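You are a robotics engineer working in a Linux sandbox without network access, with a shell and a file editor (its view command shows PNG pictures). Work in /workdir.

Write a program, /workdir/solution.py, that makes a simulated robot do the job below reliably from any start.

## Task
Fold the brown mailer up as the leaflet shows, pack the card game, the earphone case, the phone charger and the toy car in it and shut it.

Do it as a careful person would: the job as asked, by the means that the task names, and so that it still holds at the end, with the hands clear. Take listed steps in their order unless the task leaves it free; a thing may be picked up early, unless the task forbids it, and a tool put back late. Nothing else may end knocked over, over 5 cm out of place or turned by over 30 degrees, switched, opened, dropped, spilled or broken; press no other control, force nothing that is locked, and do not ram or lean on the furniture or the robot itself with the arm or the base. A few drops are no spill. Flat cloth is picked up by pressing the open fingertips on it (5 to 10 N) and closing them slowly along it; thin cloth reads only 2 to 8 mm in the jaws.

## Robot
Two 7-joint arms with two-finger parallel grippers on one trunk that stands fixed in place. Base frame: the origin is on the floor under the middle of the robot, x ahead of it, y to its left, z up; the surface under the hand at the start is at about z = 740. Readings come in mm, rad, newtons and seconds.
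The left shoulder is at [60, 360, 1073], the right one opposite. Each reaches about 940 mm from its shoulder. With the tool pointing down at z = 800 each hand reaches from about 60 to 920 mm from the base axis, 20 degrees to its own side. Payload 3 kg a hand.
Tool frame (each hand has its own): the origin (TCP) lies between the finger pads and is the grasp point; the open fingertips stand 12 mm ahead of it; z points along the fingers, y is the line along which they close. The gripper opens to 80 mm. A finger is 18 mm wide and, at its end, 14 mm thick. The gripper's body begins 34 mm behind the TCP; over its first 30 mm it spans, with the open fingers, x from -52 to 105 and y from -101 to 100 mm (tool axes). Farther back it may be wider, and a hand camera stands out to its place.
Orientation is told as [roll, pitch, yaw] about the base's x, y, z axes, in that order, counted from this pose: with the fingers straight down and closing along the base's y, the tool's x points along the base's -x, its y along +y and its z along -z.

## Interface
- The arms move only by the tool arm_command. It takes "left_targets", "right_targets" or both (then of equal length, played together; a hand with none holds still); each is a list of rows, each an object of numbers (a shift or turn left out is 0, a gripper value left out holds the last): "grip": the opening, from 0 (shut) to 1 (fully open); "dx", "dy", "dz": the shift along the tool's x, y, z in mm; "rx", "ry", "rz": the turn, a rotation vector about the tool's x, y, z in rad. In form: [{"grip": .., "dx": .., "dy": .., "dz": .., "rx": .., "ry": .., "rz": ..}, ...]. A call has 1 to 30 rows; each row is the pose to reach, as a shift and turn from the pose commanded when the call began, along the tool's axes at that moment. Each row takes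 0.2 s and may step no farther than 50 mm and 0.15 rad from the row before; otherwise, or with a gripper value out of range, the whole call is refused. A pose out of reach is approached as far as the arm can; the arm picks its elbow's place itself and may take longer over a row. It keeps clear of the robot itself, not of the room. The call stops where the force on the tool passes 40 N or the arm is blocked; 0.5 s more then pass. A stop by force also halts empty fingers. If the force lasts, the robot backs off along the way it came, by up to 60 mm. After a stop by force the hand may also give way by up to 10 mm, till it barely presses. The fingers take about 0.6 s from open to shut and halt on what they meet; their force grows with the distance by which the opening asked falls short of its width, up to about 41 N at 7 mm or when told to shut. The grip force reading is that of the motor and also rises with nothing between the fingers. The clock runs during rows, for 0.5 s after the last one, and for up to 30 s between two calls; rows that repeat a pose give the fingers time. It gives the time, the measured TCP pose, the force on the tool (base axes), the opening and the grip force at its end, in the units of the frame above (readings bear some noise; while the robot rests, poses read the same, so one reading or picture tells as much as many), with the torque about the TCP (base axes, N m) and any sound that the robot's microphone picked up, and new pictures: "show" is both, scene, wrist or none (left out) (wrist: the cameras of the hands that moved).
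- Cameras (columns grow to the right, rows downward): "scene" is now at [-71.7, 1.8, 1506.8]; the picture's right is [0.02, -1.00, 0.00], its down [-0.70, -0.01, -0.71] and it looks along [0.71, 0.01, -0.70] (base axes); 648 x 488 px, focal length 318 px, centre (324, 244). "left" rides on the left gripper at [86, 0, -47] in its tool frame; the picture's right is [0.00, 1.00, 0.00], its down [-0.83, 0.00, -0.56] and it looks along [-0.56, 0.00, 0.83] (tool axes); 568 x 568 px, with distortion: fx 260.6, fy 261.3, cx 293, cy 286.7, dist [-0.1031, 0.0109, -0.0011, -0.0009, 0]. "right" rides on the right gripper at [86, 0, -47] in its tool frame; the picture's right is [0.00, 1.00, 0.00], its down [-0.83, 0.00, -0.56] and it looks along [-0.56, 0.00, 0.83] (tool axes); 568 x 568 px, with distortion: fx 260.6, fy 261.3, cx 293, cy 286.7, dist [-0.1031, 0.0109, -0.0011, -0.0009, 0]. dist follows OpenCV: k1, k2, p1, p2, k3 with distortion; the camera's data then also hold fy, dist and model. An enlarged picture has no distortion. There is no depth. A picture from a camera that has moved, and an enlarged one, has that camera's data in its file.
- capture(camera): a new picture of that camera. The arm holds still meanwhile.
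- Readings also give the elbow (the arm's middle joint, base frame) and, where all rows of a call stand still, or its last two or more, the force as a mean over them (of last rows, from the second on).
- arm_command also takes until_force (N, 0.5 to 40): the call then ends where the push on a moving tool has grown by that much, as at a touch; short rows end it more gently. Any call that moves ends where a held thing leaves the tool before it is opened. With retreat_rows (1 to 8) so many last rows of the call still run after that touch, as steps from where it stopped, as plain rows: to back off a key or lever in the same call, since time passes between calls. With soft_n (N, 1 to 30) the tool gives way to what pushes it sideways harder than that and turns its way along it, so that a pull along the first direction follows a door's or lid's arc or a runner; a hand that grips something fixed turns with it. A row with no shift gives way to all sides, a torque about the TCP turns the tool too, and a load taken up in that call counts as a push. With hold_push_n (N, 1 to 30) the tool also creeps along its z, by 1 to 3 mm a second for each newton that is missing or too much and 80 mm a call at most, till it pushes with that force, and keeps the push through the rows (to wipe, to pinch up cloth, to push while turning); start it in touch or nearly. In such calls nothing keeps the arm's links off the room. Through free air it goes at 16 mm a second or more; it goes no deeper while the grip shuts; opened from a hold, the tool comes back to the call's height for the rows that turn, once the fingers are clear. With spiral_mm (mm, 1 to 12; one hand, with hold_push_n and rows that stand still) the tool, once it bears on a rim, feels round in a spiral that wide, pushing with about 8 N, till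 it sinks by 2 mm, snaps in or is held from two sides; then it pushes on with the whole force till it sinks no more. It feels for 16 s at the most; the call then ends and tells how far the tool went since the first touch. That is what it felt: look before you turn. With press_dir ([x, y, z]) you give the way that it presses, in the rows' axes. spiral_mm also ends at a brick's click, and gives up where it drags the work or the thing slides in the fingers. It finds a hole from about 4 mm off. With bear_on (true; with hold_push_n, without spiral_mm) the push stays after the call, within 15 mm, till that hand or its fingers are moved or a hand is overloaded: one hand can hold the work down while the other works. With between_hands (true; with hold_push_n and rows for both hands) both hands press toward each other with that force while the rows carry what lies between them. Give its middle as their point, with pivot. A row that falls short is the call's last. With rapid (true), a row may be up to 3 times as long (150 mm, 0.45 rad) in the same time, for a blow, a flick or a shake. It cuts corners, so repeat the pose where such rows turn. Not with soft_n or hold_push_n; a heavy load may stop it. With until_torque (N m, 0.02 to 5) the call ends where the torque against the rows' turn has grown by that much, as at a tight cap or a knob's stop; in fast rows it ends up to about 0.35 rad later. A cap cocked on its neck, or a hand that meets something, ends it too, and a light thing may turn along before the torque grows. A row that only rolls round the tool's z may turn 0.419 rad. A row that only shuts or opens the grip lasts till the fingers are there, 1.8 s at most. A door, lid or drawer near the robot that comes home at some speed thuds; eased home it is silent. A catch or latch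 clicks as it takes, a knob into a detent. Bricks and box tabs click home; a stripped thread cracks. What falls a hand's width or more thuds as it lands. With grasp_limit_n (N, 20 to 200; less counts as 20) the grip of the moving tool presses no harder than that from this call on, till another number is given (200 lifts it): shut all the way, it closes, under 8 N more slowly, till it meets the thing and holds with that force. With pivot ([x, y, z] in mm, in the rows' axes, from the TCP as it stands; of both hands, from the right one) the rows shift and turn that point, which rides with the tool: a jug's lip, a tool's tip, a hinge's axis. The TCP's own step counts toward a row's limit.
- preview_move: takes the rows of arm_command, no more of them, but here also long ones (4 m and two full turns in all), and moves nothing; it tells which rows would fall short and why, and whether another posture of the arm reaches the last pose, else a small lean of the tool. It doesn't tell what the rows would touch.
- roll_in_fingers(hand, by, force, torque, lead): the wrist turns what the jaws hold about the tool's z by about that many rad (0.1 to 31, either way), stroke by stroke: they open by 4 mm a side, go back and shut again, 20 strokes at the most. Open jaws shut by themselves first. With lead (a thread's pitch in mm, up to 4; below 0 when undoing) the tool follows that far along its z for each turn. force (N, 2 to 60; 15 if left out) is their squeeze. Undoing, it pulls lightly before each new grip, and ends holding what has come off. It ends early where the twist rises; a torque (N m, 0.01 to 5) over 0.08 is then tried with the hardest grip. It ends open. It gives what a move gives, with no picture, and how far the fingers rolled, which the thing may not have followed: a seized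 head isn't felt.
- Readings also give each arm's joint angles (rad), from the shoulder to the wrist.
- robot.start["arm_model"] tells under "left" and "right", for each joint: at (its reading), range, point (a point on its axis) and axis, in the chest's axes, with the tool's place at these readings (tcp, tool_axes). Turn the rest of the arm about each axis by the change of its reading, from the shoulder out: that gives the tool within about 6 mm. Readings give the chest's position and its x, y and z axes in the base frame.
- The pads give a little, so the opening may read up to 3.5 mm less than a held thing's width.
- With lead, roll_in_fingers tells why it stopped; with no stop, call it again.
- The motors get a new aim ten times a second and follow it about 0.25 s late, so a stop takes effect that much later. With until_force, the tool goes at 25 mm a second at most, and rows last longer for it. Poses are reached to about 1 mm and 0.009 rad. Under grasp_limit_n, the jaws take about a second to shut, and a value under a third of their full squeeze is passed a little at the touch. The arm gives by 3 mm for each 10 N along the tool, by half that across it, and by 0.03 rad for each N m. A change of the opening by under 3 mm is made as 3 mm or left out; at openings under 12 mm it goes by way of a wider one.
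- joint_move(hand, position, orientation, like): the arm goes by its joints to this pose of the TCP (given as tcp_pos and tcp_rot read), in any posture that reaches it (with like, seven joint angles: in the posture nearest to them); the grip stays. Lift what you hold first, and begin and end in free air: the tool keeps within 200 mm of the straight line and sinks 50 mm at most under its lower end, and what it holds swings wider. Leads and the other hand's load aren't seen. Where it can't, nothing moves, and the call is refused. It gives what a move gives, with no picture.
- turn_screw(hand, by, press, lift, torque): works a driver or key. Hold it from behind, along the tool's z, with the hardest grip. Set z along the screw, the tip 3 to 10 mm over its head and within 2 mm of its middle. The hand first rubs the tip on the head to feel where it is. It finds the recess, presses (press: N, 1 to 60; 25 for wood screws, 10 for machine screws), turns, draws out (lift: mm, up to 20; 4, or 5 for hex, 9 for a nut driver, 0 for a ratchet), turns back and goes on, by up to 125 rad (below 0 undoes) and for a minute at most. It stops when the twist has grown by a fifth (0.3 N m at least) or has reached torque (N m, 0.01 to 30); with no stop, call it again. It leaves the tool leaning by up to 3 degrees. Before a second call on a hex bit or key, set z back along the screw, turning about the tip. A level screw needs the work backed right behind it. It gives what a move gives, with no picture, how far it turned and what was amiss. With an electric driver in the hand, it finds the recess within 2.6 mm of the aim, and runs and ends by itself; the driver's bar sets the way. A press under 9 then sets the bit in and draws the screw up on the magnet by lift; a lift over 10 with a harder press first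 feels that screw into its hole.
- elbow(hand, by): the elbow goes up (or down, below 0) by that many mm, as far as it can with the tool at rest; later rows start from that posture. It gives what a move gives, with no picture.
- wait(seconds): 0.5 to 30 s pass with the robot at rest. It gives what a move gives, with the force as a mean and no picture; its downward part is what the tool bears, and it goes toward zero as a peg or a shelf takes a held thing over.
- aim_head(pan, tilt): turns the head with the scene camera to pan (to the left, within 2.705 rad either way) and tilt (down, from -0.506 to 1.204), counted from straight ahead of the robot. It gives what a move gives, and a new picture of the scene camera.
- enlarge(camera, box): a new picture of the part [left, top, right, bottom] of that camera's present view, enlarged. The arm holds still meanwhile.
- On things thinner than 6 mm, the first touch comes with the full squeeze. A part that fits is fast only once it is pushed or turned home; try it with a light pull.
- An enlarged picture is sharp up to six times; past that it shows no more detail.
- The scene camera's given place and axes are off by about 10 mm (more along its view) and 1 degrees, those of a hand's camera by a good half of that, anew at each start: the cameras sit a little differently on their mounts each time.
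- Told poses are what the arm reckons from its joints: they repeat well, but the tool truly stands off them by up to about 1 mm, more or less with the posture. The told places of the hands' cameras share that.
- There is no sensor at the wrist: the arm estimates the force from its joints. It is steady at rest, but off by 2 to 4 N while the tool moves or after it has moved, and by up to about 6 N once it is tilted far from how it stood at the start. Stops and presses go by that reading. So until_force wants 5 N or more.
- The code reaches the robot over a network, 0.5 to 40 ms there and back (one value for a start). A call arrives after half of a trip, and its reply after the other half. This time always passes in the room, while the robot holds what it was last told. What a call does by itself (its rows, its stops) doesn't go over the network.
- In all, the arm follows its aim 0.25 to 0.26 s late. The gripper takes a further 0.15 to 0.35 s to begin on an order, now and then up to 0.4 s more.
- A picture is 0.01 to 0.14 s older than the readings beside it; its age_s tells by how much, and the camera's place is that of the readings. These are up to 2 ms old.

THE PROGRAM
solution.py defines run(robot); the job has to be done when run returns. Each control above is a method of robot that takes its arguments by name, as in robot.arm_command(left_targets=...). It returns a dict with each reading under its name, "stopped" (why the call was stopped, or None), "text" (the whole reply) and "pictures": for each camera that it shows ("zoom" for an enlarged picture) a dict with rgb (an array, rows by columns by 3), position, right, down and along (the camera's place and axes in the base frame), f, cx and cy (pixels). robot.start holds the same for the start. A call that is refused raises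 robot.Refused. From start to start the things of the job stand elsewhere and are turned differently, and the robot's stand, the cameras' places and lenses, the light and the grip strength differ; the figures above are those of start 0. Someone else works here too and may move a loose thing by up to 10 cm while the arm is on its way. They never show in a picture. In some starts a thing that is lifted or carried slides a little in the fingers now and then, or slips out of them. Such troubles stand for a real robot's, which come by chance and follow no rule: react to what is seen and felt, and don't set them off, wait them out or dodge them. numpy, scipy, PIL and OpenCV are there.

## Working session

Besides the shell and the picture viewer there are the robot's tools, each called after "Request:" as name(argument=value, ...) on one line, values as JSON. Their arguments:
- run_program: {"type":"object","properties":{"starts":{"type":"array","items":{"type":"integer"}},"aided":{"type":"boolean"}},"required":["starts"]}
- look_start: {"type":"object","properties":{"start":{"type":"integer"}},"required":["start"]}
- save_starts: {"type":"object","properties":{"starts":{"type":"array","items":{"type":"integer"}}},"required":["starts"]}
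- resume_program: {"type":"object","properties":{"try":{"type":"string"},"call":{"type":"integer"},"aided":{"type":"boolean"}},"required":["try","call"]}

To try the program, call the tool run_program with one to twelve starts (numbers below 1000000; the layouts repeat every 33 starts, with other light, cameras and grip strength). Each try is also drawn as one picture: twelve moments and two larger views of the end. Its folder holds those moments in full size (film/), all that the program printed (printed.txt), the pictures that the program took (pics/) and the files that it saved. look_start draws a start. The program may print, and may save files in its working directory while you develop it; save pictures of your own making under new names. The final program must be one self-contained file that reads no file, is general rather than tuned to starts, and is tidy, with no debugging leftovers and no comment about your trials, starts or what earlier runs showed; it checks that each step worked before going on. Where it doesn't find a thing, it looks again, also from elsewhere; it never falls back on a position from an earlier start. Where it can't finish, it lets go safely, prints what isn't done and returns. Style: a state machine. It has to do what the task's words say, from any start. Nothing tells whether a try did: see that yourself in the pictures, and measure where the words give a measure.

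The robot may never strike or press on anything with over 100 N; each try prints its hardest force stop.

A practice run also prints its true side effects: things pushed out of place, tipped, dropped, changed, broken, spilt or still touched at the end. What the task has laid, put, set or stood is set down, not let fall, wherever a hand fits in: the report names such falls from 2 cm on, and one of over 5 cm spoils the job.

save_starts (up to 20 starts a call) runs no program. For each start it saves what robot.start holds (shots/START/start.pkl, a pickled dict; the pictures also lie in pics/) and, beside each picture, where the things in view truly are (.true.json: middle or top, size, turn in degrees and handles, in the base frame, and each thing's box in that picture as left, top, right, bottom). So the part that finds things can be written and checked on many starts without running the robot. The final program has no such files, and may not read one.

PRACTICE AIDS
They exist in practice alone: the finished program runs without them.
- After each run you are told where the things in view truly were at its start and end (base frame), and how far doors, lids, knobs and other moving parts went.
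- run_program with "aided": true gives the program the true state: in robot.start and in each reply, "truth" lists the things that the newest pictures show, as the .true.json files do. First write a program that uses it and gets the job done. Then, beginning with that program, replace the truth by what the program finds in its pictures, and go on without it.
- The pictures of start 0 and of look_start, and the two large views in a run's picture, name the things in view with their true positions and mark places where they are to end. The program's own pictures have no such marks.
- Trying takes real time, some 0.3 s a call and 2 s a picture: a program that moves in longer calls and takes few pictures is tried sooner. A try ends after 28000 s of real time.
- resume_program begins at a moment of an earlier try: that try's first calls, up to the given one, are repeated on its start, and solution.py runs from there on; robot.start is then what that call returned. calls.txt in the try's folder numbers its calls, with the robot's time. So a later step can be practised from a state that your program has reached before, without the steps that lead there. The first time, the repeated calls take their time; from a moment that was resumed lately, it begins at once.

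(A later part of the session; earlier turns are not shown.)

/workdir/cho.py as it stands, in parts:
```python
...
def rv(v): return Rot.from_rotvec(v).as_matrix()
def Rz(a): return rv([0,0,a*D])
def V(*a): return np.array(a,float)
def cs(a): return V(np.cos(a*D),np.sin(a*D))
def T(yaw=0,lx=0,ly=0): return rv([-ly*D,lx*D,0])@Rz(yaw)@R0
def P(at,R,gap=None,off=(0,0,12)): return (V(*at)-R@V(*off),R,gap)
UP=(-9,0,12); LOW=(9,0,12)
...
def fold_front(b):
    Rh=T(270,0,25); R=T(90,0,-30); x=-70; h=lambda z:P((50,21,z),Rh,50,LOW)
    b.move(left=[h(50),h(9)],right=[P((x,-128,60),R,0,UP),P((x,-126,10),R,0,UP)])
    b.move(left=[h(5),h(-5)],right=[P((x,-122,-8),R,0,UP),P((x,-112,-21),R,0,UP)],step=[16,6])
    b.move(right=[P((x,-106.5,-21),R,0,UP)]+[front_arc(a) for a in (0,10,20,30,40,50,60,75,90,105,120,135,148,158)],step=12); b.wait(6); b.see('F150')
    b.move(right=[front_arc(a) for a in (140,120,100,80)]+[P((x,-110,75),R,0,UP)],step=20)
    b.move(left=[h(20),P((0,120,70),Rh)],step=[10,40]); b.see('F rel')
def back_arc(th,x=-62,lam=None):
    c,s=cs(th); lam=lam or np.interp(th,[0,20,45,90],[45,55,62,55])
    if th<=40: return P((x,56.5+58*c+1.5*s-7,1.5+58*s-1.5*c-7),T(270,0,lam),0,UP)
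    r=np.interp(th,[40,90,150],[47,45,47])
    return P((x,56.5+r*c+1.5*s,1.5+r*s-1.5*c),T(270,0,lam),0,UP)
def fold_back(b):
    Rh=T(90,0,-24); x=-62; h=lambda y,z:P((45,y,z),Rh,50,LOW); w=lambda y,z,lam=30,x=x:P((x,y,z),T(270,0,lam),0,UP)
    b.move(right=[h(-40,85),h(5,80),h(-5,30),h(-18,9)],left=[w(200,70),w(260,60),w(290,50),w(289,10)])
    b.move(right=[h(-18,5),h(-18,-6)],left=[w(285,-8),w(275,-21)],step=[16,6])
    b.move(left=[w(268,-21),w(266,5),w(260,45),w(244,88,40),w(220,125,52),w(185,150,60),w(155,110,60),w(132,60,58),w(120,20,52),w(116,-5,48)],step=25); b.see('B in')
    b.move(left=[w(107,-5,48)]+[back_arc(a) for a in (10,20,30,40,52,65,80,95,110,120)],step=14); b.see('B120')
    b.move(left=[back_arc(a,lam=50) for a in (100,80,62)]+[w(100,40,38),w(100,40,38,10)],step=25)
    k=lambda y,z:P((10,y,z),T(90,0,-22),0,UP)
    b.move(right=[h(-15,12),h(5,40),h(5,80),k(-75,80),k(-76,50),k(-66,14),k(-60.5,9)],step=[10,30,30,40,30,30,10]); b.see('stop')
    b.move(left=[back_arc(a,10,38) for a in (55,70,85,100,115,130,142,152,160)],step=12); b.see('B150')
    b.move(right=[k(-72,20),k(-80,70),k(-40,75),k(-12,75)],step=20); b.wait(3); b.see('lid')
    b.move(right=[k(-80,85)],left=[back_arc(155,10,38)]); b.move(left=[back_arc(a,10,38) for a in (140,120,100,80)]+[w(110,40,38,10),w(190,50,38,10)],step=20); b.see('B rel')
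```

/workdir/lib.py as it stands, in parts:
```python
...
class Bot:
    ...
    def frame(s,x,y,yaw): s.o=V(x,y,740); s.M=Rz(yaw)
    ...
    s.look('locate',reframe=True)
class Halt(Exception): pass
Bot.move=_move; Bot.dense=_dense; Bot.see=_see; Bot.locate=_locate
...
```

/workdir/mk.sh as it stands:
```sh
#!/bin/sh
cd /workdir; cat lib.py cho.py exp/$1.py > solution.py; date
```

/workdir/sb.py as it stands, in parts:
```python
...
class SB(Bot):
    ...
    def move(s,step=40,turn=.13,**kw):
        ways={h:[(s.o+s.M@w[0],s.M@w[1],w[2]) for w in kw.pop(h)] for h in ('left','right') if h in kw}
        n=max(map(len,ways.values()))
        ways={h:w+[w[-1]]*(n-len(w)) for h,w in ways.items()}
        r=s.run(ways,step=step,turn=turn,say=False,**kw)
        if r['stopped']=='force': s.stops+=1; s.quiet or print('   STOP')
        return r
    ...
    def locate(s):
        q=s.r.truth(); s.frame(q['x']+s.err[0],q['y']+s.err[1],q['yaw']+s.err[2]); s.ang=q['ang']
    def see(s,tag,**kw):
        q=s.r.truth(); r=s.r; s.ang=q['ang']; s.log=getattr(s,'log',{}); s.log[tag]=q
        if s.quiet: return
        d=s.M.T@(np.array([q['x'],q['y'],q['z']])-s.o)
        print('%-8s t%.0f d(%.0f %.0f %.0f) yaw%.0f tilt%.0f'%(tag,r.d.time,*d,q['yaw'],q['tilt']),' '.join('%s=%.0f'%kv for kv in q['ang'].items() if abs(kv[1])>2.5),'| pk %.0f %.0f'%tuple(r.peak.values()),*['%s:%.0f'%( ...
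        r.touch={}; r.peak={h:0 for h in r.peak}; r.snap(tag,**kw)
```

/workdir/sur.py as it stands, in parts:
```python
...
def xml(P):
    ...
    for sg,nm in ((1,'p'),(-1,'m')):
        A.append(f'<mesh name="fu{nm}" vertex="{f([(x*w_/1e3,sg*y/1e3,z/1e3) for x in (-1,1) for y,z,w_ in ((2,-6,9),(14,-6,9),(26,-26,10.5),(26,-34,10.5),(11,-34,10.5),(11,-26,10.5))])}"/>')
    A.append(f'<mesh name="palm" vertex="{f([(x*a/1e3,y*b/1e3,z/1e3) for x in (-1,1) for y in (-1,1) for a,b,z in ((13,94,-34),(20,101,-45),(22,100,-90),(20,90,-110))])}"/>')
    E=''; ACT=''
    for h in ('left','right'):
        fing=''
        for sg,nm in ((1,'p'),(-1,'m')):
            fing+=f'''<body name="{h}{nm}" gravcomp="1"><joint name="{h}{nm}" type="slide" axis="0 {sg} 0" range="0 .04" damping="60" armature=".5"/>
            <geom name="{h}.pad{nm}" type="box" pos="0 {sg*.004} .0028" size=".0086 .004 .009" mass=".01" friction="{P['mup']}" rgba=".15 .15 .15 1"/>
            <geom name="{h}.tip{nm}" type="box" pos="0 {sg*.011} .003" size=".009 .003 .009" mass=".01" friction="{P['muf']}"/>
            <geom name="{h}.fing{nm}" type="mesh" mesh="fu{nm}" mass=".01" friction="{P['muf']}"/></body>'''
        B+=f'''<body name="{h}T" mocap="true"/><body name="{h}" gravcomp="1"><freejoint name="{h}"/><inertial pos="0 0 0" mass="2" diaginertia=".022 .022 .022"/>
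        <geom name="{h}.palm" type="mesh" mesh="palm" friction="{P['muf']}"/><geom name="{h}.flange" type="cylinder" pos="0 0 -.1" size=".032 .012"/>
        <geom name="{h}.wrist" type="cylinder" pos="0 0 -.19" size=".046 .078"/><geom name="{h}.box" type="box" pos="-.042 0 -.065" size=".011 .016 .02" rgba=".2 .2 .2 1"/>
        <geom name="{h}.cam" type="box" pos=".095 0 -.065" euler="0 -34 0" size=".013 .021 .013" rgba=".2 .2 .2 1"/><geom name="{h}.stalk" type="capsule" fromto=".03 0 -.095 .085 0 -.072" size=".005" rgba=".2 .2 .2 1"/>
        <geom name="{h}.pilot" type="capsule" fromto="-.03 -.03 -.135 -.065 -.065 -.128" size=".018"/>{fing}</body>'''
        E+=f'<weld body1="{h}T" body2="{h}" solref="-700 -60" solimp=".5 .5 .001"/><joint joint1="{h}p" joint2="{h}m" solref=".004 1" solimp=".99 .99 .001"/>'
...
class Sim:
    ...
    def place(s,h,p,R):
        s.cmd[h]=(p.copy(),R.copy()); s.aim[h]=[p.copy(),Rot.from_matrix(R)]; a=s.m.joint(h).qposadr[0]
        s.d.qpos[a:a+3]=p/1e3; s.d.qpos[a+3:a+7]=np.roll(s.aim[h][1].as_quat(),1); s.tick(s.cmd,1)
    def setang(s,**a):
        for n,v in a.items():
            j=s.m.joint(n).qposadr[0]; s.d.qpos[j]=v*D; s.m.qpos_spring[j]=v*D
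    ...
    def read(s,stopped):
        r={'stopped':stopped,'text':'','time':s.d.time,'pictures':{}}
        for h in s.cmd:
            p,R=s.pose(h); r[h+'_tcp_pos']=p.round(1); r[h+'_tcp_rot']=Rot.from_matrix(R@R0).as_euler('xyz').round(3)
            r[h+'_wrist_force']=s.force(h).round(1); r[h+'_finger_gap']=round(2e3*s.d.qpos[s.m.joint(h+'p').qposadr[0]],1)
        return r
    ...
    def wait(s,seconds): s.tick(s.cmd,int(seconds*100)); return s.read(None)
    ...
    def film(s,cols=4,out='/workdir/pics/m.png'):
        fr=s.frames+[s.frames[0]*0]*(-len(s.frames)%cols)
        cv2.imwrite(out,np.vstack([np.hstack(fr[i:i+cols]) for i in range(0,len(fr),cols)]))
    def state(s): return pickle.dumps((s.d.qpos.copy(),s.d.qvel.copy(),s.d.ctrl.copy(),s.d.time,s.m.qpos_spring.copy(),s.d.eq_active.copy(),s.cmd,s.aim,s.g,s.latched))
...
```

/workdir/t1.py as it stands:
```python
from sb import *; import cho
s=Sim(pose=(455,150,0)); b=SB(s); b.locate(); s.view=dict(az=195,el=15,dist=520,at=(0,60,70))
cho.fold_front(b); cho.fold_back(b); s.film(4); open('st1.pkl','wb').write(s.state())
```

View /workdir/pics/m.png

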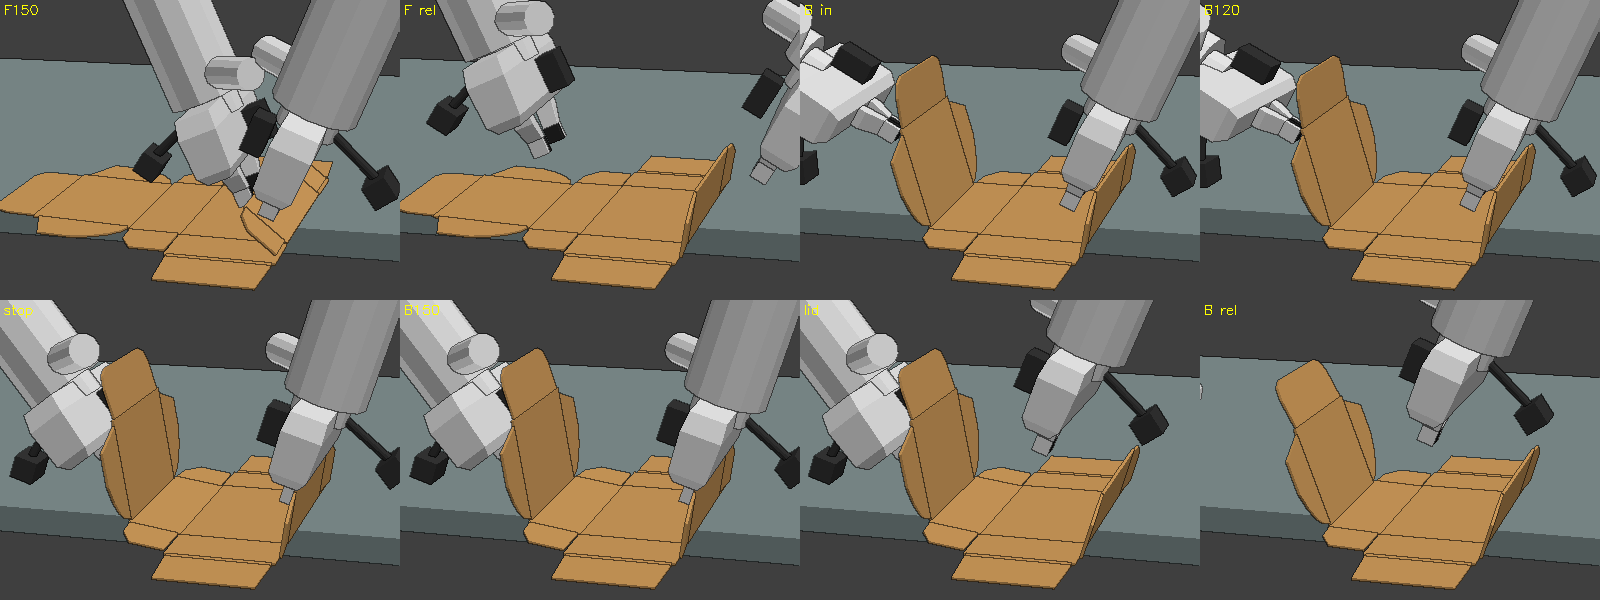

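```bash
cd /workdir; python - <<'E'
s=open('sur.py').read()
s=s.replace('pos="0 {sg*.004} .0028" size=".0086 .004 .009"','pos="0 {sg*.004} .003" size=".0092 .004 .0092"')
s=s.replace('mup=.7','mup=.6')
open('sur.py','w').write(s)
E
cat > t2.py <<'E'
from sb import *; from cho import *
for mup in (.3,.6,):
    s=Sim(pose=(455,150,0),mup=mup); b=SB(s); b.locate(); s.setang(F=80)
    Rh=T(90,0,-14); x=-62; h=lambda y,z:P((45,y,z),Rh,50,LOW); w=lambda y,z,lam=30:P((x,y,z),T(270,0,lam),0,UP)
    b.move(right=[h(-40,85),h(-8,80),h(-8,30),h(-20,9)],left=[w(200,70),w(260,60),w(290,50),w(289,10)])
    b.move(right=[h(-20,5),h(-20,-5)],left=[w(285,-8),w(275,-21)],step=[16,6])
    b.move(left=[w(268,-21),w(266,5),w(260,45),w(244,88,40),w(220,125,52),w(185,150,60)],step=25); b.see('B up')
    b.move(left=[w(155,110,60),w(132,60,55),w(122,20,47),w(119,-9,45)],step=25); b.see('B in')
E
python t2.py; python t1.py
```

```text
B up     t9 d(0 -0 1) yaw0 tilt0 F=80 B=30 lid=26 | pk 5 23
B in     t11 d(0 -0 1) yaw0 tilt0 F=80 B=27 lid=33 tuck=5 | pk 8 23 L.box>tuck:6 L.box>lid:1
B up     t9 d(0 -0 1) yaw0 tilt0 F=80 B=30 lid=27 | pk 5 23
B in     t11 d(0 -0 1) yaw0 tilt0 F=80 B=27 lid=32 tuck=5 | pk 10 23 L.box>tuck:8 L.box>lid:2
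F150     t15 d(-2 5 1) yaw-2 tilt0 F=142 LFe=-5 RFe=-3 Rt=3 | pk 23 21 L.pilot>R.pilot:0 R.pilot>L.pilot:0
F rel    t19 d(-2 5 1) yaw-2 tilt0 F=81 LFe=-5 RFe=-3 Rt=3 | pk 23 25 R.pilot>L.pilot:0
B in     t27 d(-2 5 1) yaw-2 tilt0 F=81 B=33 lid=30 tuck=4 LFe=-5 RFe=-3 Rt=3 | pk 6 26 L.box>tuck:5 L.box>lid:3
B120     t30 d(-2 3 1) yaw-1 tilt0 F=81 B=122 lid=-12 tuck=4 LFe=-5 RFe=-3 Rt=3 | pk 8 26 L.box>lid:2 R.pilot>lid:2
stop     t35 d(-2 3 1) yaw-2 tilt0 F=81 B=65 lid=9 tuck=4 LFe=-5 RFe=-3 Rt=3 | pk 6 26 R.pilot>lid:2 L.box>lid:2
B150     t38 d(-1 -4 1) yaw-1 tilt0 F=83 B=141 lid=-28 LFe=-5 LBe=-3 RFe=-3 RBe=-3 Rt=3 | pk 26 8 L.box>lid:1 R.pilot>tuck:1
lid      t43 d(-1 -5 1) yaw-1 tilt0 F=81 B=141 lid=-53 tuck=-6 LFe=-5 LBe=-3 RFe=-3 RBe=-3 Rt=4 | pk 35 7 R.pilot>tuck:2 R.box>tuck:1 R.box>lid:1
B rel    t47 d(-2 -38 1) yaw1 tilt0 F=79 B=79 lid=-15 tuck=-6 LFe=-5 LBe=-3 RFe=-3 RBe=-3 Rt=4 | pk 34 1 R.box>lid:1 R.box>tuck:1 L.box>lid:1 L.pilot>tuck:0
```

View /workdir/pics/m.png

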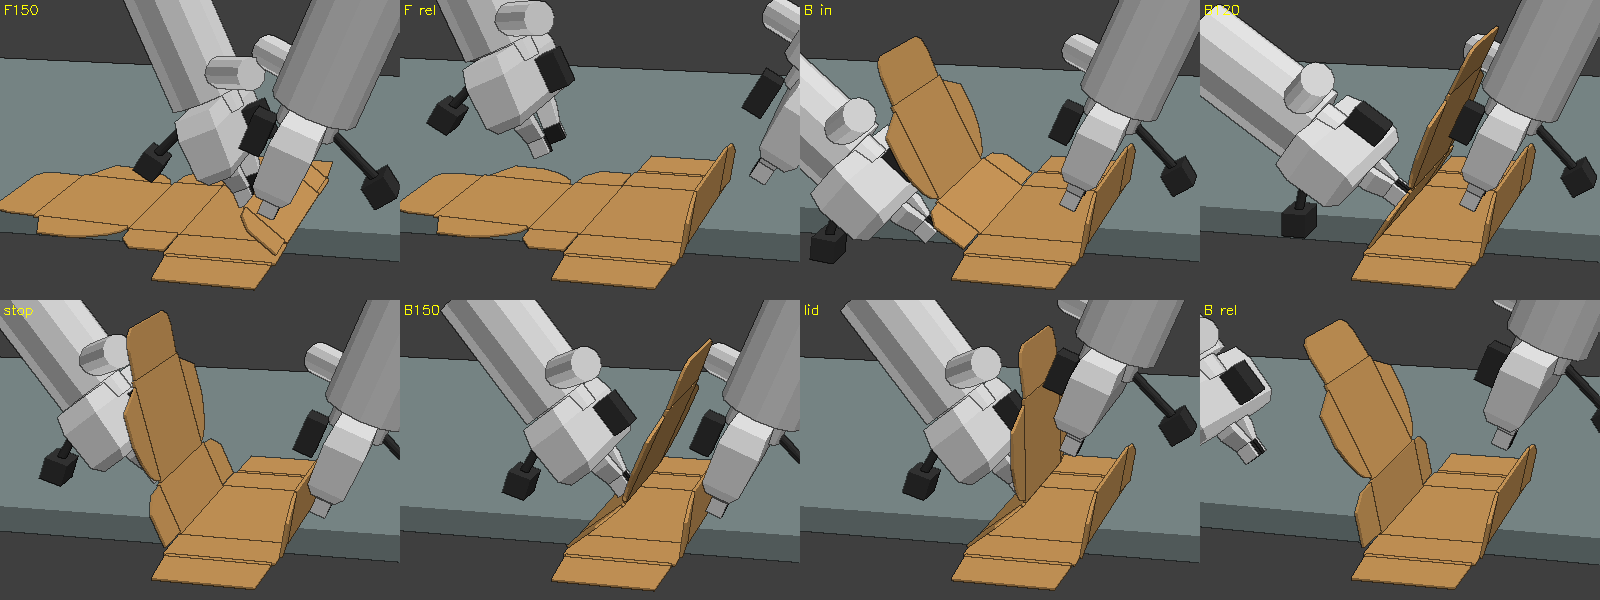

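```bash
cd /workdir; python - <<'E'
s=open('cho.py').read()
a=s.index("    k=lambda y,z:P((10")
s=s[:a]+'''    k=lambda y,z:P((10,y,z),T(90,0,-15),0,UP)
    b.move(right=[h(-15,12),h(5,40),h(5,80),k(-80,80),k(-80,50),k(-70,14),k(-60.5,8)],step=[10,30,30,40,30,30,10]); b.see('stop')
    b.move(left=[back_arc(a,10,38) for a in (55,70,85,100,115,130,142,152,158)],step=12); b.wait(6); b.see('B150')
    b.move(left=[back_arc(a,10,38) for a in (140,120,100,80)]+[w(110,40,38,10),w(190,50,38,10)],step=20)
    b.move(right=[k(-85,25),k(-110,80)]); b.see('B rel')
def M(s,at,yaw,out=0,back=0,gap=None,off=(0,0,12)):
    """pose for the right side (s=1), mirrored for the left (s=-1)"""
    return P((s*at[0],at[1],at[2]),T(90+s*(yaw-90),s*out,back),gap,(off[0],s*off[1],off[2]))
def holder(s,F=90,z=0,gap=0):
    c,n=cs(F); r=38+z
    return M(s,(-66-z*.4,-56.5-r*c,1.5+r*n),0,-22,F-90,gap)
def ear_pose(s,end,e,far=0):
    """closed fingers on the outer face of the front (end=-1) or back (end=1) ear at angle e"""
    c,n=cs(e); r=np.interp(e,[0,40,150],[44,39,38]); d=13+far
    at=(90+r*c+d*n,end*(56.5-r*n+d*c),22)
    if end>0: yaw=np.interp(e,[20,140],[180,118]); lam=np.interp(e,[20,140],[40,22]); return M(s,at,yaw,lam*np.sin((yaw-90)*D),-lam*np.cos((yaw-90)*D),0)
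    return M(s,at,np.interp(e,[0,140],[150,118]),np.interp(e,[0,140],[25,14]),0,0)
def up(p,d): return (p[0]+V(0,0,d),p[1],p[2])
def fold_ears(b,s):
    W='right' if s>0 else 'left'; mv=lambda way,**k:b.move(**{W:way},**k)
    mv([M(s,(190,60,90),180,40,0,0),M(s,(185,92,28),180,40),ear_pose(s,1,0,20)])
    mv([ear_pose(s,1,e) for e in (0,20,40,60,80,100,120,140)],step=14); b.see('back ear')
    mv([ear_pose(s,1,e,4) for e in (120,95,70)]+[M(s,(140,-5,70),150,25)],step=25)
    mv([M(s,(150,-90,75),150,25),ear_pose(s,-1,0,18)])
    mv([ear_pose(s,-1,e) for e in (0,20,40,60,80,100,120,140)],step=14); b.see('front ear')
    mv([ear_pose(s,-1,e,4) for e in (120,100)]+[up(ear_pose(s,-1,95,4),60)],step=25); b.see('ears')
def strip_point(o,al,r):
    """point of the inner wall's outer face, r from its fold, with the outer wall at o and the two top folds at al in all"""
    return V(93.3,1.5)+58*cs(o)+7*cs(o+al/2)+r*cs(o+al)+1.5*cs(o+al-90)
def side_pose(s,xz,lean,gap,corner):
    return M(s,(xz[0],-8,xz[1]),90,lean,-8,gap,(0,gap/2+corner,12))
def fold_side(b,s):
    W,H=('right','left') if s>0 else ('left','right'); mv=lambda way,**k:b.move(**{W:way},**k)
    p=lambda x,z,lean=22,gap=0,corner=14:side_pose(s,(x,z),lean,gap,corner)
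    b.move(**{W:[p(232,80),p(232,10)],H:[holder(s,72)]})
    mv([p(228,-8),p(219,-16),p(210,-16)],step=10)
    way=[side_pose(s,strip_point(o,al,57)+V(-5,-9),22,0,14) for o,al in ((0,0),(8,6),(16,13),(24,20))]
    way+=[side_pose(s,strip_point(o,al,47),25,g,14) for o,al,g in ((34,28,10),(45,36,25),(58,48,40),(70,60,55))]
    mv(way,step=14); b.see('up')
    b.move(**{W:[side_pose(s,strip_point(o,al,r),lean,g,c) for o,al,r,lean,g,c in ((82,72,46,25,62,12),(90,85,45,25,62,6),(90,100,44,22,60,0))],H:[holder(s,80),holder(s,90)]},step=12); b.see('over')
    way=[]
    for al,lean in ((115,18),(130,13),(145,8),(160,4)):
        q=strip_point(90,al,42); way.append(side_pose(s,q,lean,(95-q[0])/np.cos(lean*D)+1,0))
    mv(way,step=8); b.see('160')
    mv([M(s,(89.8,-8,20),90,0,-8,4)]*4,step=5); b.see('click')
    mv([M(s,(89.8,-8,20),90,0,-8,30)]*3+[M(s,(89.8,-8,90),90,0,-8,30)]); b.see('done')
'''
open('cho.py','w').write(s)
E
cat > t3.py <<'E'
from sb import *; from cho import *
s=Sim(pose=(500,150,-130)); b=SB(s); s.setang(F=86,B=85,lid=-10); b.locate(); s.view=dict(az=-35,el=25,dist=480,at=(60,0,70))
def put(h,p): s.place(h,b.o+b.M@p[0],b.M@p[1]); b.p[h],b.R[h]=s.cmd[h]
put('left',holder(1,86,50)); put('right',M(1,(200,0,150),180,30))
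b.move(left=[holder(1,86,50,30),holder(1,86,0,30)]+[holder(1,86)]*3+[holder(1,90)]); b.see('hold')
fold_ears(b,1); open('st2.pkl','wb').write(s.state())
fold_side(b,1); s.film(4)
E
python t3.py
```

```text
hold     t2 d(-0 1 1) yaw-130 tilt0 F=90 B=85 lid=-10 | pk 14 0
back ear t8 d(1 -1 1) yaw-130 tilt0 F=90 B=91 lid=-10 RFe=-6 RBe=141 | pk 15 17 R.palm>RFe:9 R.palm>F:11
front ear t15 d(-0 2 1) yaw-129 tilt0 F=90 B=85 lid=-10 RFe=155 RBe=72 | pk 16 31 R.palm>F:21
ears     t17 d(2 -1 1) yaw-130 tilt0 F=90 B=82 lid=-10 RFe=80 RBe=72 | pk 15 7 R.pilot>Rw:0
up       t24 d(-3 7 1) yaw-126 tilt0 F=72 B=77 lid=-10 RFe=82 RBe=84 Ro=70 Rt=33 Ri=25 | pk 16 2
over     t26 d(-3 6 1) yaw-126 tilt0 F=89 B=77 lid=-10 RFe=89 RBe=89 Ro=87 Rt=58 Ri=45 | pk 13 3
160      t27 d(-3 6 1) yaw-126 tilt0 F=89 B=78 lid=-10 RFe=89 RBe=89 Ro=89 Rt=47 Ri=110 | pk 14 17
click    t29 d(-2 5 1) yaw-126 tilt0 F=89 B=78 lid=-7 RFe=89 RBe=89 Ro=89 Rt=89 Ri=91 | pk 16 8 R
done     t30 d(-1 2 1) yaw-127 tilt0 F=91 B=78 lid=-3 RFe=89 RBe=89 Ro=89 Rt=89 Ri=90 | pk 21 0 R
```

View /workdir/pics/m.png

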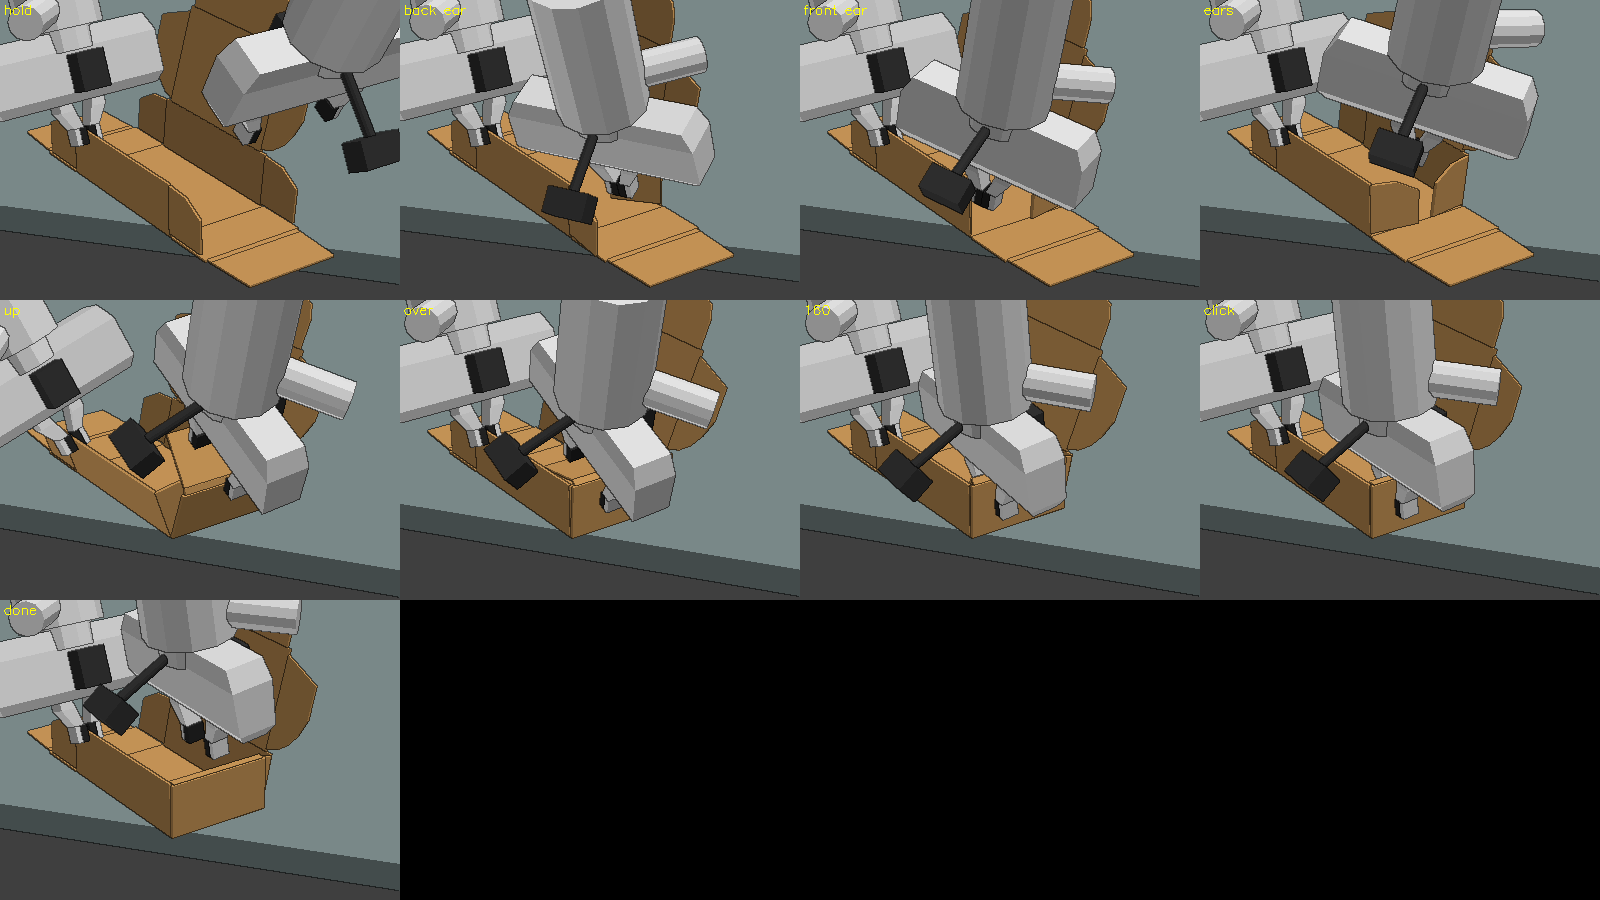

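```bash
cd /workdir; python - <<'E'
s=open('cho.py').read()
a=s.index("def ear_pose"); e=s.index("def strip_point")
s=s[:a]+'''def ear_pose(s,end,e,far=0):
    """closed fingers on the outer face of the front (end=-1) or back (end=1) ear at angle e"""
    c,n=cs(e); r=np.interp(e,[0,40,150],[44,39,38]); d=np.interp(e,[0,90,165],[14,13,12])+far
    at=(90+r*c+d*n,end*(56.5-r*n+d*c),np.interp(e,[0,60],[26,32]))
    if end>0: yaw=np.interp(e,[20,150],[180,110]); lam=np.interp(e,[20,130],[40,20]); return M(s,at,yaw,lam*np.sin((yaw-90)*D),-lam*np.cos((yaw-90)*D),0)
    return M(s,at,np.interp(e,[0,120],[150,138]),np.interp(e,[0,120],[20,8]),0,0)
def up(p,d): return (p[0]+V(0,0,d),p[1],p[2])
def fold_ears(b,s):
    W='right' if s>0 else 'left'; mv=lambda way,**k:b.move(**{W:way},**k)
    mv([M(s,(160,-90,100),150,20,0,0),M(s,(140,-92,45),150,20),ear_pose(s,-1,0,18)])
    mv([ear_pose(s,-1,e) for e in (0,20,40,60,80,100,120,140,155,168)],step=14); b.see('front ear')
    mv([ear_pose(s,-1,e,4) for e in (140,115,95)]+[M(s,(135,-5,34),150,20),M(s,(175,30,34),170,35),M(s,(178,92,28),180,40),ear_pose(s,1,0,20)],step=25)
    mv([ear_pose(s,1,e) for e in (0,20,40,60,80,100,120,140,155,168)],step=14); b.see('back ear')
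    mv([up(ear_pose(s,1,165,2),45),M(s,(150,-8,100),100,20,-10)],step=25); b.see('ears')
def moved(p,x,y,w,z=0): return (Rz(w)@p[0]+V(x,y,z),Rz(w)@p[1],p[2])
def carry(b,h,grip,x,y,yaw,lift=22):
    d=b.M.T@(V(x,y,740)-b.o); w0=np.arctan2(b.M[1,0],b.M[0,0])/D; n=int(abs(yaw-w0)/8)+2
    b.move(**{h:[up(grip,lift)]+[moved(grip,d[0]*f,d[1]*f,(yaw-w0)*f,lift) for f in np.linspace(0,1,n)[1:]]+[moved(grip,d[0],d[1],yaw-w0,0)]*2},step=[12]+[40]*(n-1)+[10,10],turn=.145)
    b.frame(x,y,yaw)
def gap(p,g): return (p[0],p[1],g)
'''+s[e:]
s=s.replace("b.move(**{W:[p(232,80),p(232,10)],H:[holder(s,72)]})","mv([p(232,80),p(232,10)])")
s=s.replace(",H:[holder(s,80),holder(s,90)]},step=12)","},step=12)")
open('cho.py','w').write(s)
E
python t3.py
```

```text
hold     t2 d(-0 1 1) yaw-130 tilt0 F=90 B=85 lid=-10 | pk 14 0
front ear t9 d(1 -0 1) yaw-130 tilt0 F=90 B=84 lid=-10 RFe=174 | pk 14 9
back ear t16 d(0 2 1) yaw-129 tilt0 F=90 B=81 lid=-17 RFe=91 RBe=155 Rw=36 | pk 14 8 R.box>Rw:6
ears     t18 d(0 2 1) yaw-129 tilt0 F=90 B=75 lid=-17 RFe=91 RBe=79 Rw=36 | pk 13 2
up       t24 d(0 2 1) yaw-129 tilt0 F=90 B=75 lid=-17 RFe=91 RBe=84 Ro=72 Rt=32 Ri=24 Rw=36 | pk 13 2
over     t26 d(1 2 1) yaw-129 tilt0 F=90 B=75 lid=-17 RFe=91 RBe=88 Ro=86 Rt=56 Ri=47 Rw=36 | pk 12 3
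160      t27 d(-1 2 1) yaw-129 tilt0 F=90 B=75 lid=-16 RFe=91 RBe=89 Ro=89 Rt=40 Ri=112 Rw=36 | pk 13 26
click    t29 d(-1 2 1) yaw-128 tilt0 F=90 B=75 lid=-16 RFe=89 RBe=89 Ro=89 Rt=42 Ri=121 Rw=36 | pk 13 25
done     t30 d(2 1 1) yaw-129 tilt0 F=90 B=75 lid=-15 RFe=89 RBe=80 Ro=43 Rt=25 Ri=65 Rw=36 | pk 19 33
```

```bash
cd /workdir; python - <<'E'
s=open('cho.py').read()
a=s.index("def ear_pose"); e=s.index("def moved")
s=s[:a]+'''def front_ear(s,e,far=0):
    c,n=cs(e); r=np.interp(e,[0,40,150],[44,39,38]); d=np.interp(e,[0,90,165],[14,13,12])+far
    return M(s,(90+r*c+d*n,-56.5+r*n-d*c,32),np.interp(e,[0,120],[150,138]),np.interp(e,[0,120],[20,8]),0,0)
def back_ear(s,e,far=0):
    c,n=cs(e); r=np.interp(e,[0,40,150],[43,39,38]); d=np.interp(e,[0,90,165],[10,11,8])+far
    yaw=np.interp(e,[10,90,150],[180,120,105]); lam=np.interp(e,[20,130],[28,20]); g=np.interp(e,[0,90],[44,30])
    return M(s,(90+r*c+d*n,58-r*n+d*c,np.interp(e,[0,60],[26,31])),yaw,lam*np.sin((yaw-90)*D),-lam*np.cos((yaw-90)*D),g,(0,-g/2-7,12))
def up(p,d): return (p[0]+V(0,0,d),p[1],p[2])
def drawn(p,d): return (p[0]-d*p[1][:,2],p[1],p[2])
def fold_ears(b,s):
    W='right' if s>0 else 'left'; mv=lambda way,**k:b.move(**{W:way},**k)
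    mv([M(s,(150,-90,100),150,20,0,0),front_ear(s,0,18)])
    mv([front_ear(s,e) for e in (0,20,40,60,80,100,120,140,155,166)],step=14); b.see('front ear')
    mv([up(front_ear(s,155,2),45),M(s,(150,0,85),165,20,0,44),drawn(back_ear(s,0,14),55),back_ear(s,0,14)],step=25)
    mv([back_ear(s,e) for e in (0,20,40,60,80,100,120,140,155,170,180)],step=14); b.see('back ear')
    g=lambda y,gap,z=30:M(s,(89,y,z),90,0,-12,gap)
    mv([back_ear(s,e,3) for e in (155,125)]+[g(26,30),g(26,0),g(26,0),g(26,0),g(17,0,29)],step=[20,20,20,20,20,20,5]); b.see('pull')
    mv([g(17,30,29)]*2+[g(5,30,100)],step=25); b.see('ears')
'''+s[e:]
open('cho.py','w').write(s)
E
python t3.py
cat > exp/e18.py <<'E'
def main(b,robot):
    b.frame(453,149,0)
    b.move(left=[P((20,110,70),T(270,0,25))],right=[P((-70,-128,70),T(90,0,-30),0,UP)])
    fold_front(b); b.locate(); fold_back(b); b.locate()
    g=lambda z,gp:P((-22,-58,z),T(0),gp)
    b.move(left=[P((0,215,150),T(300,0,25)),P((0,150,270),T(330)),P((-22,-70,260),T(0),40),g(75,40)],right=[P((0,-250,150),T(90,0,-15))]); 
    b.move(left=[g(38,40)]+[g(38,0)]*4,step=20); b.see('grip')
    carry(b,'left',g(38,0),498,150,-130); b.see('carried')
    b.move(left=[g(38,34)]*2+[g(85,34)],step=25); b.locate()
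    b.move(left=[holder(1,86,50,34),holder(1,86,0,34)]+[holder(1,86)]*4+[holder(1,90)],right=[M(1,(200,-60,150),160,20,0,0)],step=25); b.see('hold'); b.locate()
    fold_ears(b,1); fold_side(b,1)
E
./mk.sh e18
```

```text
hold     t2 d(-0 1 1) yaw-130 tilt0 F=90 B=85 lid=-10 | pk 14 0
front ear t8 d(1 0 1) yaw-130 tilt0 F=89 B=84 lid=-10 RFe=175 | pk 15 7
   OFF right 3.0 0.101
back ear t16 d(-3 6 2) yaw-126 tilt1 F=91 B=76 lid=-10 RFe=91 RBe=159 Rw=-3 | pk 26 27 R.box>Rw:0 L.box>R.palm:18 R.palm>L.box:18
   OFF right 4.9 0.115
pull     t19 d(1 -2 1) yaw-130 tilt0 F=91 B=77 lid=-10 RFe=91 RBe=96 Rw=-3 | pk 16 14 L.box>R.palm:9 R.palm>L.box:9
ears     t20 d(1 -2 1) yaw-130 tilt0 F=91 B=77 lid=-10 RFe=91 RBe=83 Rw=-3 | pk 13 2
up       t27 d(2 -2 2) yaw-130 tilt1 F=91 B=77 lid=-10 RFe=91 RBe=85 Ro=74 Rt=31 Ri=24 Rw=-3 | pk 12 2
over     t29 d(2 -2 1) yaw-130 tilt0 F=91 B=77 lid=-10 RFe=91 RBe=89 Ro=87 Rt=56 Ri=46 Rw=-3 | pk 13 3
160      t30 d(-0 -2 1) yaw-130 tilt0 F=91 B=77 lid=-10 RFe=90 RBe=89 Ro=89 Rt=46 Ri=110 Rw=-3 | pk 14 22
click    t32 d(-0 -2 1) yaw-130 tilt0 F=91 B=77 lid=-9 RFe=89 RBe=90 Ro=89 Rt=48 Ri=122 Rw=-3 | pk 15 11
done     t33 d(2 -2 1) yaw-130 tilt0 F=91 B=77 lid=-9 RFe=89 RBe=83 Ro=43 Rt=26 Ri=64 Rw=-3 | pk 15 18
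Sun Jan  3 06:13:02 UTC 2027
```

View /workdir/pics/m.png

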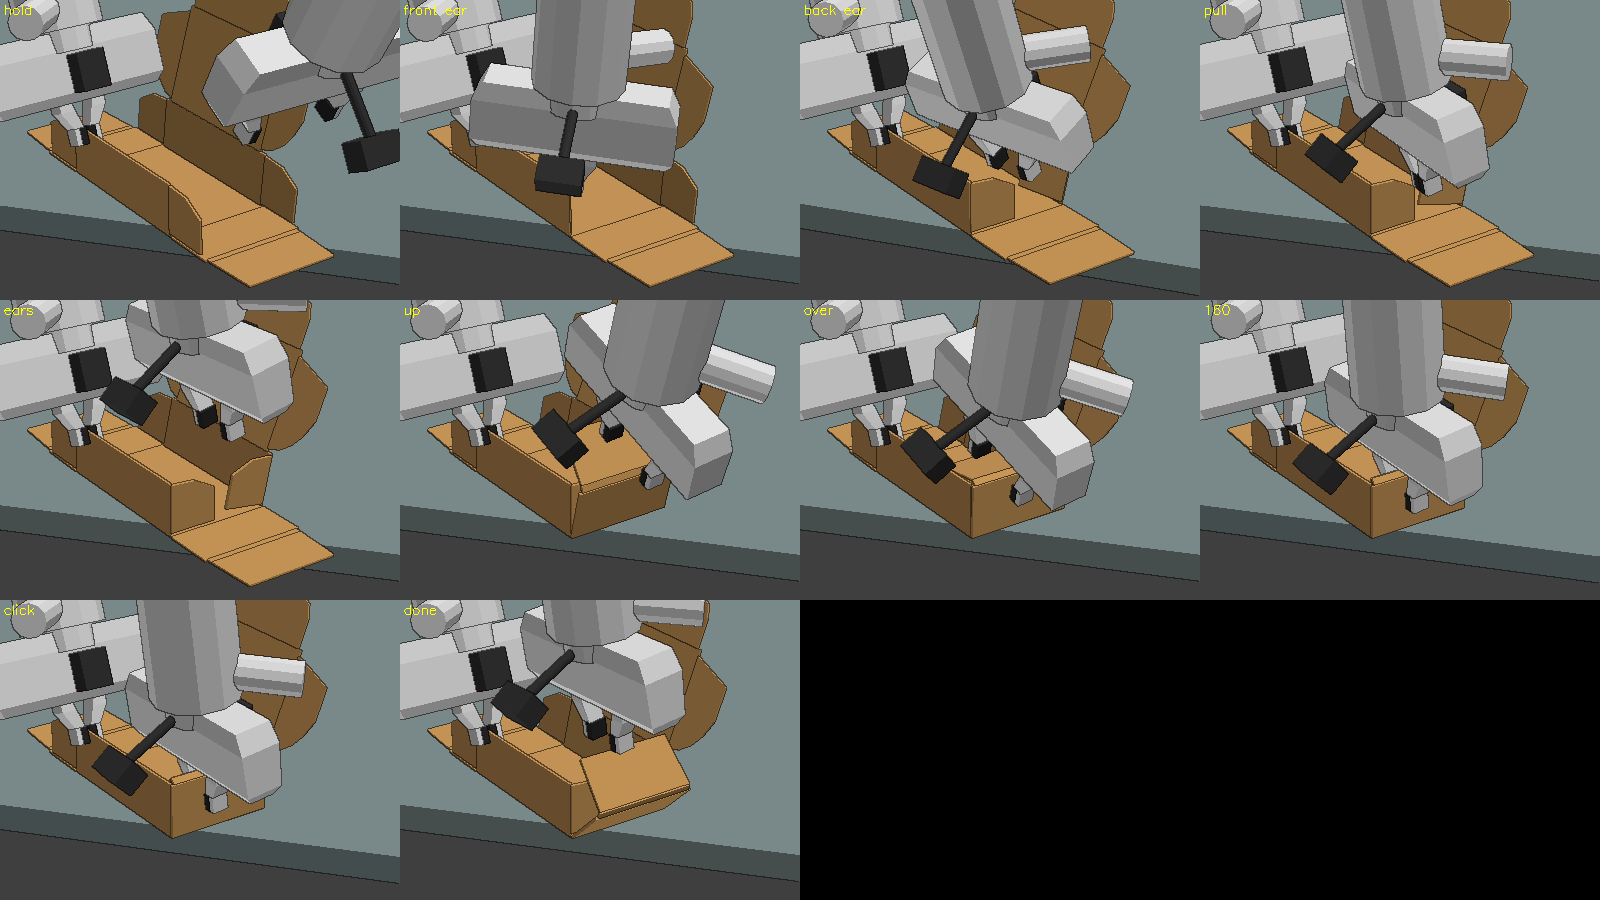

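```bash
cd /workdir; python - <<'E'
s=open('cho.py').read()
a=s.index("def back_ear"); e=s.index("def up(")
s=s[:a]+'''def back_ear(s,e,far=0):
    c,n=cs(e); r=np.interp(e,[0,60,150],[45,39,38]); d=np.interp(e,[0,90,165],[15,13,10])+far
    yaw=np.interp(e,[30,150],[180,110]); lam=np.interp(e,[30,130],[46,20])
    return M(s,(90+r*c+d*n,60-r*n+d*c,np.interp(e,[0,60],[28,32])),yaw,lam*np.sin((yaw-90)*D),-lam*np.cos((yaw-90)*D),0)
'''+s[e:]
a=s.index("    mv([up(front_ear(s,155,2),45)"); e=s.index("def moved")
s=s[:a]+'''    mv([up(front_ear(s,155,2),45),M(s,(150,0,85),165,30,0,0),M(s,(185,50,50),180,46),M(s,(175,88,35),180,46),back_ear(s,0,14)],step=30)
    mv([back_ear(s,e) for e in (0,20,40,60,80,100,120,140,155,170,180)],step=14); b.see('back ear')
    g=lambda y,z,gap:M(s,(90,y,z),90,0,-14,gap)
    mv([up(back_ear(s,165,2),45),g(30,85,44),g(30,85,44),g(38,38,44)]+[g(38,38,0)]*4,step=25); b.see('pinch')
    mv([g(20,26,0)],step=4,until_force=8); b.see('pull')
    mv([b.here(W,30)]*3+[g(10,100,30)],step=25); b.see('ears')
'''+s[e:]
s=s.replace("return M(s,(-66-z*.4,-56.5-r*c,1.5+r*n),0,-22,F-90,gap)","return M(s,(-68-z*.47,-56.5-r*c,1.5+r*n),0,-25,F-90,gap)")
open('cho.py','w').write(s)
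s=open('lib.py').read()
s=s.replace("class Halt","Bot.here=lambda s,h,g=None:(s.M.T@(s.p[h]-s.o),s.M.T@s.R[h],g)\nclass Halt")
open('lib.py','w').write(s)
E
sed -i 's/s.setang(F=86,B=85,lid=-10)/s.setang(F=78,B=77,lid=-10); s.d.qpos[s.adr[:2]]+=.13/' t3.py; python t3.py; ./mk.sh e18
```

```text
hold     t2 d(-0 1 1) yaw-129 tilt0 F=90 B=82 lid=-10 | pk 15 0
front ear t8 d(1 1 1) yaw-130 tilt0 F=89 B=81 lid=-10 RFe=175 | pk 14 7
back ear t16 d(0 2 1) yaw-129 tilt0 F=90 B=68 lid=-10 RFe=90 RBe=161 | pk 15 7 R.cam>table:6 R.cam>F:3
pinch    t19 d(1 3 1) yaw-129 tilt0 F=89 B=66 lid=-11 RFe=90 RBe=91 | pk 16 14 R.cam>F:3
pull     t20 d(1 3 1) yaw-129 tilt0 F=89 B=67 lid=-10 RFe=90 RBe=91 | pk 15 14
ears     t21 d(1 3 1) yaw-129 tilt0 F=89 B=67 lid=-10 RFe=90 RBe=84 | pk 13 2
up       t28 d(2 3 1) yaw-129 tilt0 F=89 B=67 lid=-10 RFe=90 RBe=84 Ro=74 Rt=30 Ri=24 | pk 13 2
over     t30 d(2 3 1) yaw-129 tilt0 F=89 B=67 lid=-10 RFe=90 RBe=93 Ro=88 Rt=49 Ri=52 | pk 12 3
160      t31 d(0 3 1) yaw-129 tilt0 F=89 B=67 lid=-10 RFe=90 RBe=89 Ro=89 Rt=29 Ri=114 | pk 12 36
   STOP
click    t32 d(0 3 1) yaw-129 tilt0 F=89 B=67 lid=-10 RFe=90 RBe=89 Ro=89 Rt=27 Ri=113 | pk 12 41
   STOP
done     t33 d(1 3 1) yaw-129 tilt0 F=89 B=67 lid=-10 RFe=90 RBe=89 Ro=89 Rt=26 Ri=108 | pk 12 43
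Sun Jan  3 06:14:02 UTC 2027
```

```bash
cd /workdir; python - <<'E'
s=open('cho.py').read()
a=s.index("def back_ear"); e=s.index("def up(")
s=s[:a]+'''def back_ear(s,e,far=0):
    c,n=cs(e); k=lambda *v:np.interp(e,[15,60,140],v); d=k(19,14,10)+far; r=k(44,39,38)
    return M(s,(90+r*c+d*n,60-r*n+d*c,k(28,33,34)),k(180,152,110),k(34,26,7),k(-22,-12,-13),0)
def about(p,point,v):
    R=rv(V(*v)*D); return (R@(p[0]-point)+point,R@p[1],p[2])
'''+s[e:]
a=s.index("    mv([up(front_ear(s,155,2),45)"); e=s.index("def moved")
s=s[:a]+'''    mv([up(front_ear(s,155,2),45),M(s,(150,10,85),165,30,-10,0),M(s,(175,70,50),180,34,-22),M(s,(165,88,32),180,34,-22),back_ear(s,0,9)],step=30)
    mv([back_ear(s,e) for e in (0,20,40,60,80,100,120,140,155,170,180)],step=14); b.see('back ear')
    g=lambda y,z,gap:M(s,(90,y,z),90,0,2,gap)
    mv([up(back_ear(s,165,2),45),g(25,88,44),g(25,88,44),g(40,42,44)]+[g(40,42,0)]*4,step=25); b.see('pinch')
    mv([about(g(40,42,0),V(0,56.5,1.5),(a,0,0)) for a in (6,12,18,22,26)],until_force=12); b.see('pull')
    mv([b.here(W,30)]*3+[up(b.here(W),70)],step=25); b.see('ears')
'''+s[e:]
open('cho.py','w').write(s)
E
python t3.py; ./mk.sh e18
```

```text
hold     t2 d(-0 1 1) yaw-129 tilt0 F=90 B=82 lid=-10 | pk 15 0
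front ear t8 d(1 1 1) yaw-130 tilt0 F=89 B=81 lid=-10 RFe=175 | pk 14 7
back ear t16 d(1 1 1) yaw-129 tilt0 F=90 B=65 lid=-10 RFe=90 RBe=161 | pk 15 5
pinch    t19 d(1 2 1) yaw-129 tilt0 F=89 B=66 lid=-10 RFe=90 RBe=91 | pk 19 18
pull     t20 d(2 2 1) yaw-130 tilt0 F=89 B=68 lid=-10 RFe=90 RBe=91 | pk 18 17
ears     t21 d(2 2 1) yaw-130 tilt0 F=89 B=68 lid=-10 RFe=90 RBe=84 | pk 13 2
up       t28 d(2 2 1) yaw-129 tilt0 F=89 B=68 lid=-10 RFe=90 RBe=84 Ro=74 Rt=30 Ri=24 | pk 13 2
over     t30 d(2 2 1) yaw-129 tilt0 F=89 B=68 lid=-10 RFe=90 RBe=92 Ro=88 Rt=50 Ri=51 | pk 12 3
160      t31 d(0 2 1) yaw-129 tilt0 F=89 B=68 lid=-10 RFe=90 RBe=89 Ro=89 Rt=29 Ri=114 | pk 13 36
   STOP
click    t32 d(1 2 1) yaw-129 tilt0 F=89 B=68 lid=-10 RFe=90 RBe=89 Ro=89 Rt=28 Ri=113 | pk 13 41
   STOP
done     t33 d(1 2 1) yaw-129 tilt0 F=89 B=68 lid=-10 RFe=90 RBe=89 Ro=89 Rt=27 Ri=107 | pk 12 43
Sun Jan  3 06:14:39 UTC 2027
```

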